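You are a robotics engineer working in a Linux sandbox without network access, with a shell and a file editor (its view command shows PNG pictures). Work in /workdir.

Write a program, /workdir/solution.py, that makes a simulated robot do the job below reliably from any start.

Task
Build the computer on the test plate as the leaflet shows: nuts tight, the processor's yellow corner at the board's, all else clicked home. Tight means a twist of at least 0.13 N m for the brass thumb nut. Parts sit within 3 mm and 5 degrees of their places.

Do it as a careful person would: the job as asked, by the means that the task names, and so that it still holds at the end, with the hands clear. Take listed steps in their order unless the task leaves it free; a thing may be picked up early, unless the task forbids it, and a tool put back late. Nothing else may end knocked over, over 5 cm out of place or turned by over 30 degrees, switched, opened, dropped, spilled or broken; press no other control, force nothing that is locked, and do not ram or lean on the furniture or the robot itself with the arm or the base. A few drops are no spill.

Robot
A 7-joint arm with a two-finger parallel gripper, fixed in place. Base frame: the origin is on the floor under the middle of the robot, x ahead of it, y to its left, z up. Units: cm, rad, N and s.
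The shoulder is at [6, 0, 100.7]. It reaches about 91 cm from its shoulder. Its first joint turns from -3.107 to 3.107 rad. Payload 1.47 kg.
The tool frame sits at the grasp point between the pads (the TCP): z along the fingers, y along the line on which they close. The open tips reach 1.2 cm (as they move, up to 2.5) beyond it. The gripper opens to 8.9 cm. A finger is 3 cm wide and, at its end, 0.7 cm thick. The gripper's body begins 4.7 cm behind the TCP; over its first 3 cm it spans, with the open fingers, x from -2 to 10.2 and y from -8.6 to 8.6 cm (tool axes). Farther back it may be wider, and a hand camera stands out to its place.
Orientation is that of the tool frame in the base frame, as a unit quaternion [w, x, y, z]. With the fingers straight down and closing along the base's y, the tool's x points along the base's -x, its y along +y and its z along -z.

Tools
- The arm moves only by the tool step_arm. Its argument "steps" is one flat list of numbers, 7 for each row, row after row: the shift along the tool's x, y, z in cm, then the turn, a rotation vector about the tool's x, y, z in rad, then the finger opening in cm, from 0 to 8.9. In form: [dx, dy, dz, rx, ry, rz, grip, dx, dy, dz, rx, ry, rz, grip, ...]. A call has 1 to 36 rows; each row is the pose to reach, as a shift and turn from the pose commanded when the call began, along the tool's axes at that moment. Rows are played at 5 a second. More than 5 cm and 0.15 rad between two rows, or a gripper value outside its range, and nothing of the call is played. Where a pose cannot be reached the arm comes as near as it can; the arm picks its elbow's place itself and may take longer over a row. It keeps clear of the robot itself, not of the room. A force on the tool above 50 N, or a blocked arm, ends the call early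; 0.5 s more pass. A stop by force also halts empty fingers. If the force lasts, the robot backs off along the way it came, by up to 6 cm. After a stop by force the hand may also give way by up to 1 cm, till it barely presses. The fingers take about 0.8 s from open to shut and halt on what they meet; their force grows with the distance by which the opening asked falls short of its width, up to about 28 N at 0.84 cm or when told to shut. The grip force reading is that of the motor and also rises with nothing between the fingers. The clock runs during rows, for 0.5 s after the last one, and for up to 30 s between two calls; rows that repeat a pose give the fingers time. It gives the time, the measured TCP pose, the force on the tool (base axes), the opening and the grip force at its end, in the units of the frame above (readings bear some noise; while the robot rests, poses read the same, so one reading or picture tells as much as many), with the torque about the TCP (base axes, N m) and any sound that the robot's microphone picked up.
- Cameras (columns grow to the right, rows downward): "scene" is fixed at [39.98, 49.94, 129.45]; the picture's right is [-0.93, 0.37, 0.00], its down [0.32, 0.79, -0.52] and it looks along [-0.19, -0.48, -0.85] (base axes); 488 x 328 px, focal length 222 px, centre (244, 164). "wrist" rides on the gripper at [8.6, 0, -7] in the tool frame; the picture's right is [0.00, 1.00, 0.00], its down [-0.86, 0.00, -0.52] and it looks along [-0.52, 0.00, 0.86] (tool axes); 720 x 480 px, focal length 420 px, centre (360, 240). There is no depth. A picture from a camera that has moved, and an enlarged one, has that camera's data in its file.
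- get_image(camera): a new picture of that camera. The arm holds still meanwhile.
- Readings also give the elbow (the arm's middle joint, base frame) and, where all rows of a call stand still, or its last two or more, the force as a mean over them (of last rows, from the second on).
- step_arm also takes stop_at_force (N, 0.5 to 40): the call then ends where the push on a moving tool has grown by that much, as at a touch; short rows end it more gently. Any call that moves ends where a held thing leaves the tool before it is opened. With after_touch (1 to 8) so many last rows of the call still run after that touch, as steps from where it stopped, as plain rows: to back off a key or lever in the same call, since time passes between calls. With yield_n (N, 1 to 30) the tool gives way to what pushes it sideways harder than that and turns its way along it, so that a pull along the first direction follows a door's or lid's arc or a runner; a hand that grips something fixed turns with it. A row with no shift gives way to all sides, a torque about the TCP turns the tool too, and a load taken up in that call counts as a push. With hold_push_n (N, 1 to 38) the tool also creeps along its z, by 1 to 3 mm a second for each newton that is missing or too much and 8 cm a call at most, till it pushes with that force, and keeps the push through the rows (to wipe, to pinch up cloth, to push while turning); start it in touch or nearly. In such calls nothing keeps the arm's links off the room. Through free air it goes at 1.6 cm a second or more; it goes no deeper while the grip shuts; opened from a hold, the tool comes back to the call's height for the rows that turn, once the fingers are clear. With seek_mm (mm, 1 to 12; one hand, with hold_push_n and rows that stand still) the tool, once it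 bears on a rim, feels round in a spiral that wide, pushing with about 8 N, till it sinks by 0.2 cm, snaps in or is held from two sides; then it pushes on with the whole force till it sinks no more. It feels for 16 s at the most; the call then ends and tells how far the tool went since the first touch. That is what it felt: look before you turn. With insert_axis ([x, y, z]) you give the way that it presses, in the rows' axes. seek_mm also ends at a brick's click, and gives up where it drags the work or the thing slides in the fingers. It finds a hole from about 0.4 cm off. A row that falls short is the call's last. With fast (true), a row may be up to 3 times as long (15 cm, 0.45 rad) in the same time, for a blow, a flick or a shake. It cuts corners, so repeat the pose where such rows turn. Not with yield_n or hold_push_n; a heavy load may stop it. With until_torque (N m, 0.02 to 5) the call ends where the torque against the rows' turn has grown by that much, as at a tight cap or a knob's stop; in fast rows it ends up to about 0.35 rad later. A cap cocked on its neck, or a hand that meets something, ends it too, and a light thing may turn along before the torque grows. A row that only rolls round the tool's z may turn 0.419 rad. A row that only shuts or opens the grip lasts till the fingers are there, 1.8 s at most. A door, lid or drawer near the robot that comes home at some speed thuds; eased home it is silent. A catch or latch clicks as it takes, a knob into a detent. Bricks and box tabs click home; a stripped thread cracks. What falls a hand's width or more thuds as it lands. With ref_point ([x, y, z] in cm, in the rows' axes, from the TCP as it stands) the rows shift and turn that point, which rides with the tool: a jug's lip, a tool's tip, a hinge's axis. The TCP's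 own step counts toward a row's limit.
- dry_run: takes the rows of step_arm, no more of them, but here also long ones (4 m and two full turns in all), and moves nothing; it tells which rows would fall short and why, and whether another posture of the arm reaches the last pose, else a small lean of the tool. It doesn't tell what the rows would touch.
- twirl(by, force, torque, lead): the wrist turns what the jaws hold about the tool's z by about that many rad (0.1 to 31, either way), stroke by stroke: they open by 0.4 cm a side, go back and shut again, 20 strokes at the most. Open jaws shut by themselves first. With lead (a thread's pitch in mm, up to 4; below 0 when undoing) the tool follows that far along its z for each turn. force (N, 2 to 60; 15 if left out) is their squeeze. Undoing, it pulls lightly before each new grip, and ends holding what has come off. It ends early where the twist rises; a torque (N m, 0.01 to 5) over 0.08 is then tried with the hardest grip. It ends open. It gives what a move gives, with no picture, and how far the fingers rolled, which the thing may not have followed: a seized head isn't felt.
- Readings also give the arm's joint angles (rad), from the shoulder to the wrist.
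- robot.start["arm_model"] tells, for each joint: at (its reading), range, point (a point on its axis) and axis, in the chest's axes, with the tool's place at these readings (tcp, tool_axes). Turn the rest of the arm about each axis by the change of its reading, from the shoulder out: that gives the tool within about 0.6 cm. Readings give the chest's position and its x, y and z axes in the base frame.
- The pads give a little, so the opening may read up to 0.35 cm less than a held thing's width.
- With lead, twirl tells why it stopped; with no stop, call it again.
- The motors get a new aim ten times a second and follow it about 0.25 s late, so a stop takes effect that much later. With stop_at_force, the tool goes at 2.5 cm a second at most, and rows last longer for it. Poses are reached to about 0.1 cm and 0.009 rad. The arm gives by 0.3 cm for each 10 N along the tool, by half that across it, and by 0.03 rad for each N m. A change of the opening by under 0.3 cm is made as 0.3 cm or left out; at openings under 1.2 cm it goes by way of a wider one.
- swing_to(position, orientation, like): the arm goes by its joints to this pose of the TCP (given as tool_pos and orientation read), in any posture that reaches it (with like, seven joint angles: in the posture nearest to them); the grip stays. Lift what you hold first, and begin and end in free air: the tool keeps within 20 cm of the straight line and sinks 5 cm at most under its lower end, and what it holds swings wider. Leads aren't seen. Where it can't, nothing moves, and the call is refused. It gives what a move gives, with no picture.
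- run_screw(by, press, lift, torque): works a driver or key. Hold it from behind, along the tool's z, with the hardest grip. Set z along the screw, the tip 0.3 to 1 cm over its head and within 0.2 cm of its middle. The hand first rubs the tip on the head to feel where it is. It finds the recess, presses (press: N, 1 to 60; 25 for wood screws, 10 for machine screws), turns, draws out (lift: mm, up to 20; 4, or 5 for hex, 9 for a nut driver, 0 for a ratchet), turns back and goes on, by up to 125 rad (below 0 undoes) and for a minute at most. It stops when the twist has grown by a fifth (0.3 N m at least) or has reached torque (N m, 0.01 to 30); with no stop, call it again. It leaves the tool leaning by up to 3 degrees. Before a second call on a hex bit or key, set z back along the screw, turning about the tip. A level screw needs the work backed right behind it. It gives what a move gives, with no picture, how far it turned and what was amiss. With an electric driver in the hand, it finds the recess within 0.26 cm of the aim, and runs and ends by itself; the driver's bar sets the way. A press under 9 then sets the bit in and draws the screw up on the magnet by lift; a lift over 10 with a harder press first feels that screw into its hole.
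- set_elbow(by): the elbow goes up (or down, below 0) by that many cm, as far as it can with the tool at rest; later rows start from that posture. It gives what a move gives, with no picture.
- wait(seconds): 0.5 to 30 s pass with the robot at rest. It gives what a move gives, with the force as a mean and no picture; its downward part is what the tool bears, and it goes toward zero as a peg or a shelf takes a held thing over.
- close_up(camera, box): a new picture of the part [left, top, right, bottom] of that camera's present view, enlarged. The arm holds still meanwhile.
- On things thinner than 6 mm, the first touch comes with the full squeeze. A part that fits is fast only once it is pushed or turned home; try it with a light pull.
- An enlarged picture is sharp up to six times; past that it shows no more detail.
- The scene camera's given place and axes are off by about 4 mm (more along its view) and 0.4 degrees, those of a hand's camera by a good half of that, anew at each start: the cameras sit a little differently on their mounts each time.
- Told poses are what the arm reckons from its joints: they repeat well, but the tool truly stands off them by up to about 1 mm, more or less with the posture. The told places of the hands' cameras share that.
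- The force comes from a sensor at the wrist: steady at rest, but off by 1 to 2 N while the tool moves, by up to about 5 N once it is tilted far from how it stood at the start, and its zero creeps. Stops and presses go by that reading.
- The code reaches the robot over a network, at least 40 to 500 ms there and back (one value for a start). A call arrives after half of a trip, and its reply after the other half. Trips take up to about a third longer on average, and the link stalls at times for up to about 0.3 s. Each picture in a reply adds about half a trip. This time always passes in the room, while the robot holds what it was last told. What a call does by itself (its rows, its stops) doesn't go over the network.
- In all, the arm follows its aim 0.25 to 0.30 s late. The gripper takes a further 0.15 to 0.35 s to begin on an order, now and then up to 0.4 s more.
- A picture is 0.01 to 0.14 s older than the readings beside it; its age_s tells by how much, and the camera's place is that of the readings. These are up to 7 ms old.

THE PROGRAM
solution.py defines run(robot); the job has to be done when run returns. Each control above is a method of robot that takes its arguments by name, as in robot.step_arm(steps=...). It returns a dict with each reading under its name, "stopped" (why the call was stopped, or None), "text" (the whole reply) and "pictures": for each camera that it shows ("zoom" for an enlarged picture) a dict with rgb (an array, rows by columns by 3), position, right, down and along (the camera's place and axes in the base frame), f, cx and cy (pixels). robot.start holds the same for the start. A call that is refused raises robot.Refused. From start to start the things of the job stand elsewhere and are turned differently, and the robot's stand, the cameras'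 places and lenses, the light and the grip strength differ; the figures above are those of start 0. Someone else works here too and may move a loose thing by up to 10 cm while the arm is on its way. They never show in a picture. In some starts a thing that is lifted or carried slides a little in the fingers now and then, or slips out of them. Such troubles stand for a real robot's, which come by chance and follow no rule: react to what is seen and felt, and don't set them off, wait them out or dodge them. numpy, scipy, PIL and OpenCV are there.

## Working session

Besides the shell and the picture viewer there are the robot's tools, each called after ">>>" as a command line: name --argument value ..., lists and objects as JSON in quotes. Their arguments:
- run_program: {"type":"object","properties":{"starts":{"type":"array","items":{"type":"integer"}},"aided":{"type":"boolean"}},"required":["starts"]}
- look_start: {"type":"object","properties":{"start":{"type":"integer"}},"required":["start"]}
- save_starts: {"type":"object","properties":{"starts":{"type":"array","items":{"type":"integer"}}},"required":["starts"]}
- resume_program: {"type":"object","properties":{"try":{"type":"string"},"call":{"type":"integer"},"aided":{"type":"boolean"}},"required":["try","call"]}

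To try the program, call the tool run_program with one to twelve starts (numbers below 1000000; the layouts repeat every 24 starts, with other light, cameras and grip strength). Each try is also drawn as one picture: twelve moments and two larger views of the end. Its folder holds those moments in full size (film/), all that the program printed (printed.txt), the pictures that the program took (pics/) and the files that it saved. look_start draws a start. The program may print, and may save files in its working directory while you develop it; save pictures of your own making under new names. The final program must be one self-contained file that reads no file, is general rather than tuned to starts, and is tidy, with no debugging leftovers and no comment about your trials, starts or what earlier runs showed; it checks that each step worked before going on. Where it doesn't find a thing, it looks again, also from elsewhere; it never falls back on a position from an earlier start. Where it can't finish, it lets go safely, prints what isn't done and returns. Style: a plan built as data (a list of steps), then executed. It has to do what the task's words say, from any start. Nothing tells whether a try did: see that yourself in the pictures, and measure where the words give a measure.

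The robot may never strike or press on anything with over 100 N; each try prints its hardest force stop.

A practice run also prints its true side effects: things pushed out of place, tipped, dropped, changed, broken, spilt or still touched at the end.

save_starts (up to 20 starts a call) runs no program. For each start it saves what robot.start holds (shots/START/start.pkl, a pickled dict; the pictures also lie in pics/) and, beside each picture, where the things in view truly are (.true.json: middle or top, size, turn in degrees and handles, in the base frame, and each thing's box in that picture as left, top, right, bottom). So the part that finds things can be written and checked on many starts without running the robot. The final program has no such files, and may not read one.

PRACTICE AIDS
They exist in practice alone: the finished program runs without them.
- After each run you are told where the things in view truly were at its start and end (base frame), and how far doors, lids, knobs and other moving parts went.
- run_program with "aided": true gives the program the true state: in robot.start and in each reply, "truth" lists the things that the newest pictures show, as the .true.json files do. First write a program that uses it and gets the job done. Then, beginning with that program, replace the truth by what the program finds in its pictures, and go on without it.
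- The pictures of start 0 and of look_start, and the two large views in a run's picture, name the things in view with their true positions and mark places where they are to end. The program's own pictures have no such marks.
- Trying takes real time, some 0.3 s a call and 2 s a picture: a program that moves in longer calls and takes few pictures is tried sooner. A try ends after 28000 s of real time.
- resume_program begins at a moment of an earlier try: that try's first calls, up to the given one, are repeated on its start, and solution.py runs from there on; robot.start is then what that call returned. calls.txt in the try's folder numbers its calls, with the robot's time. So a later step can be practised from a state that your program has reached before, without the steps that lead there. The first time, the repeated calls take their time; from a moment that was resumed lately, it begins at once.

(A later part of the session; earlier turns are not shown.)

View /workdir/view/a.png

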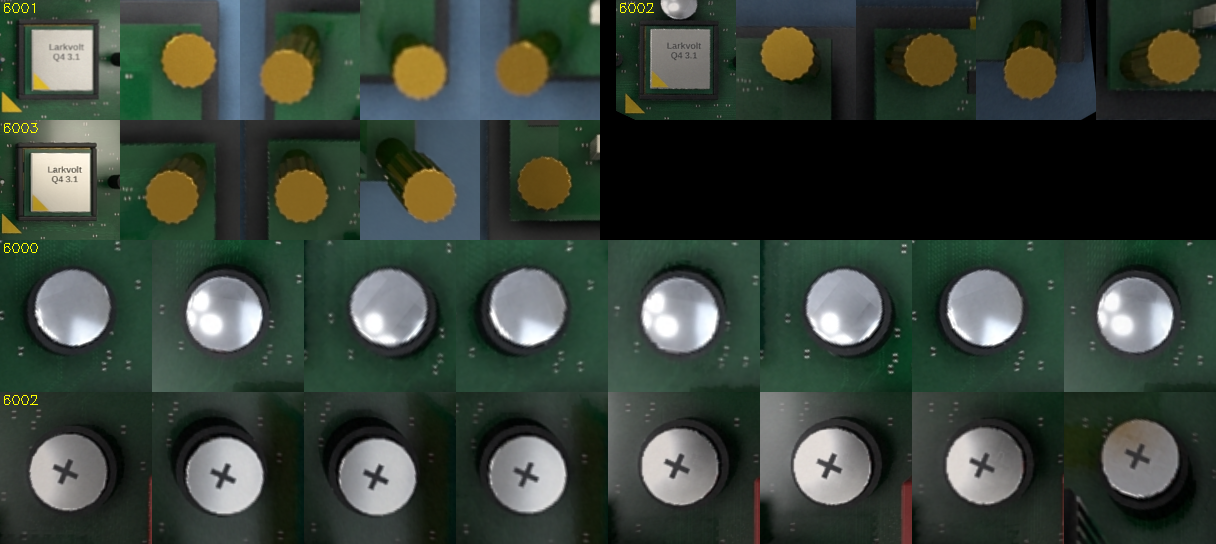

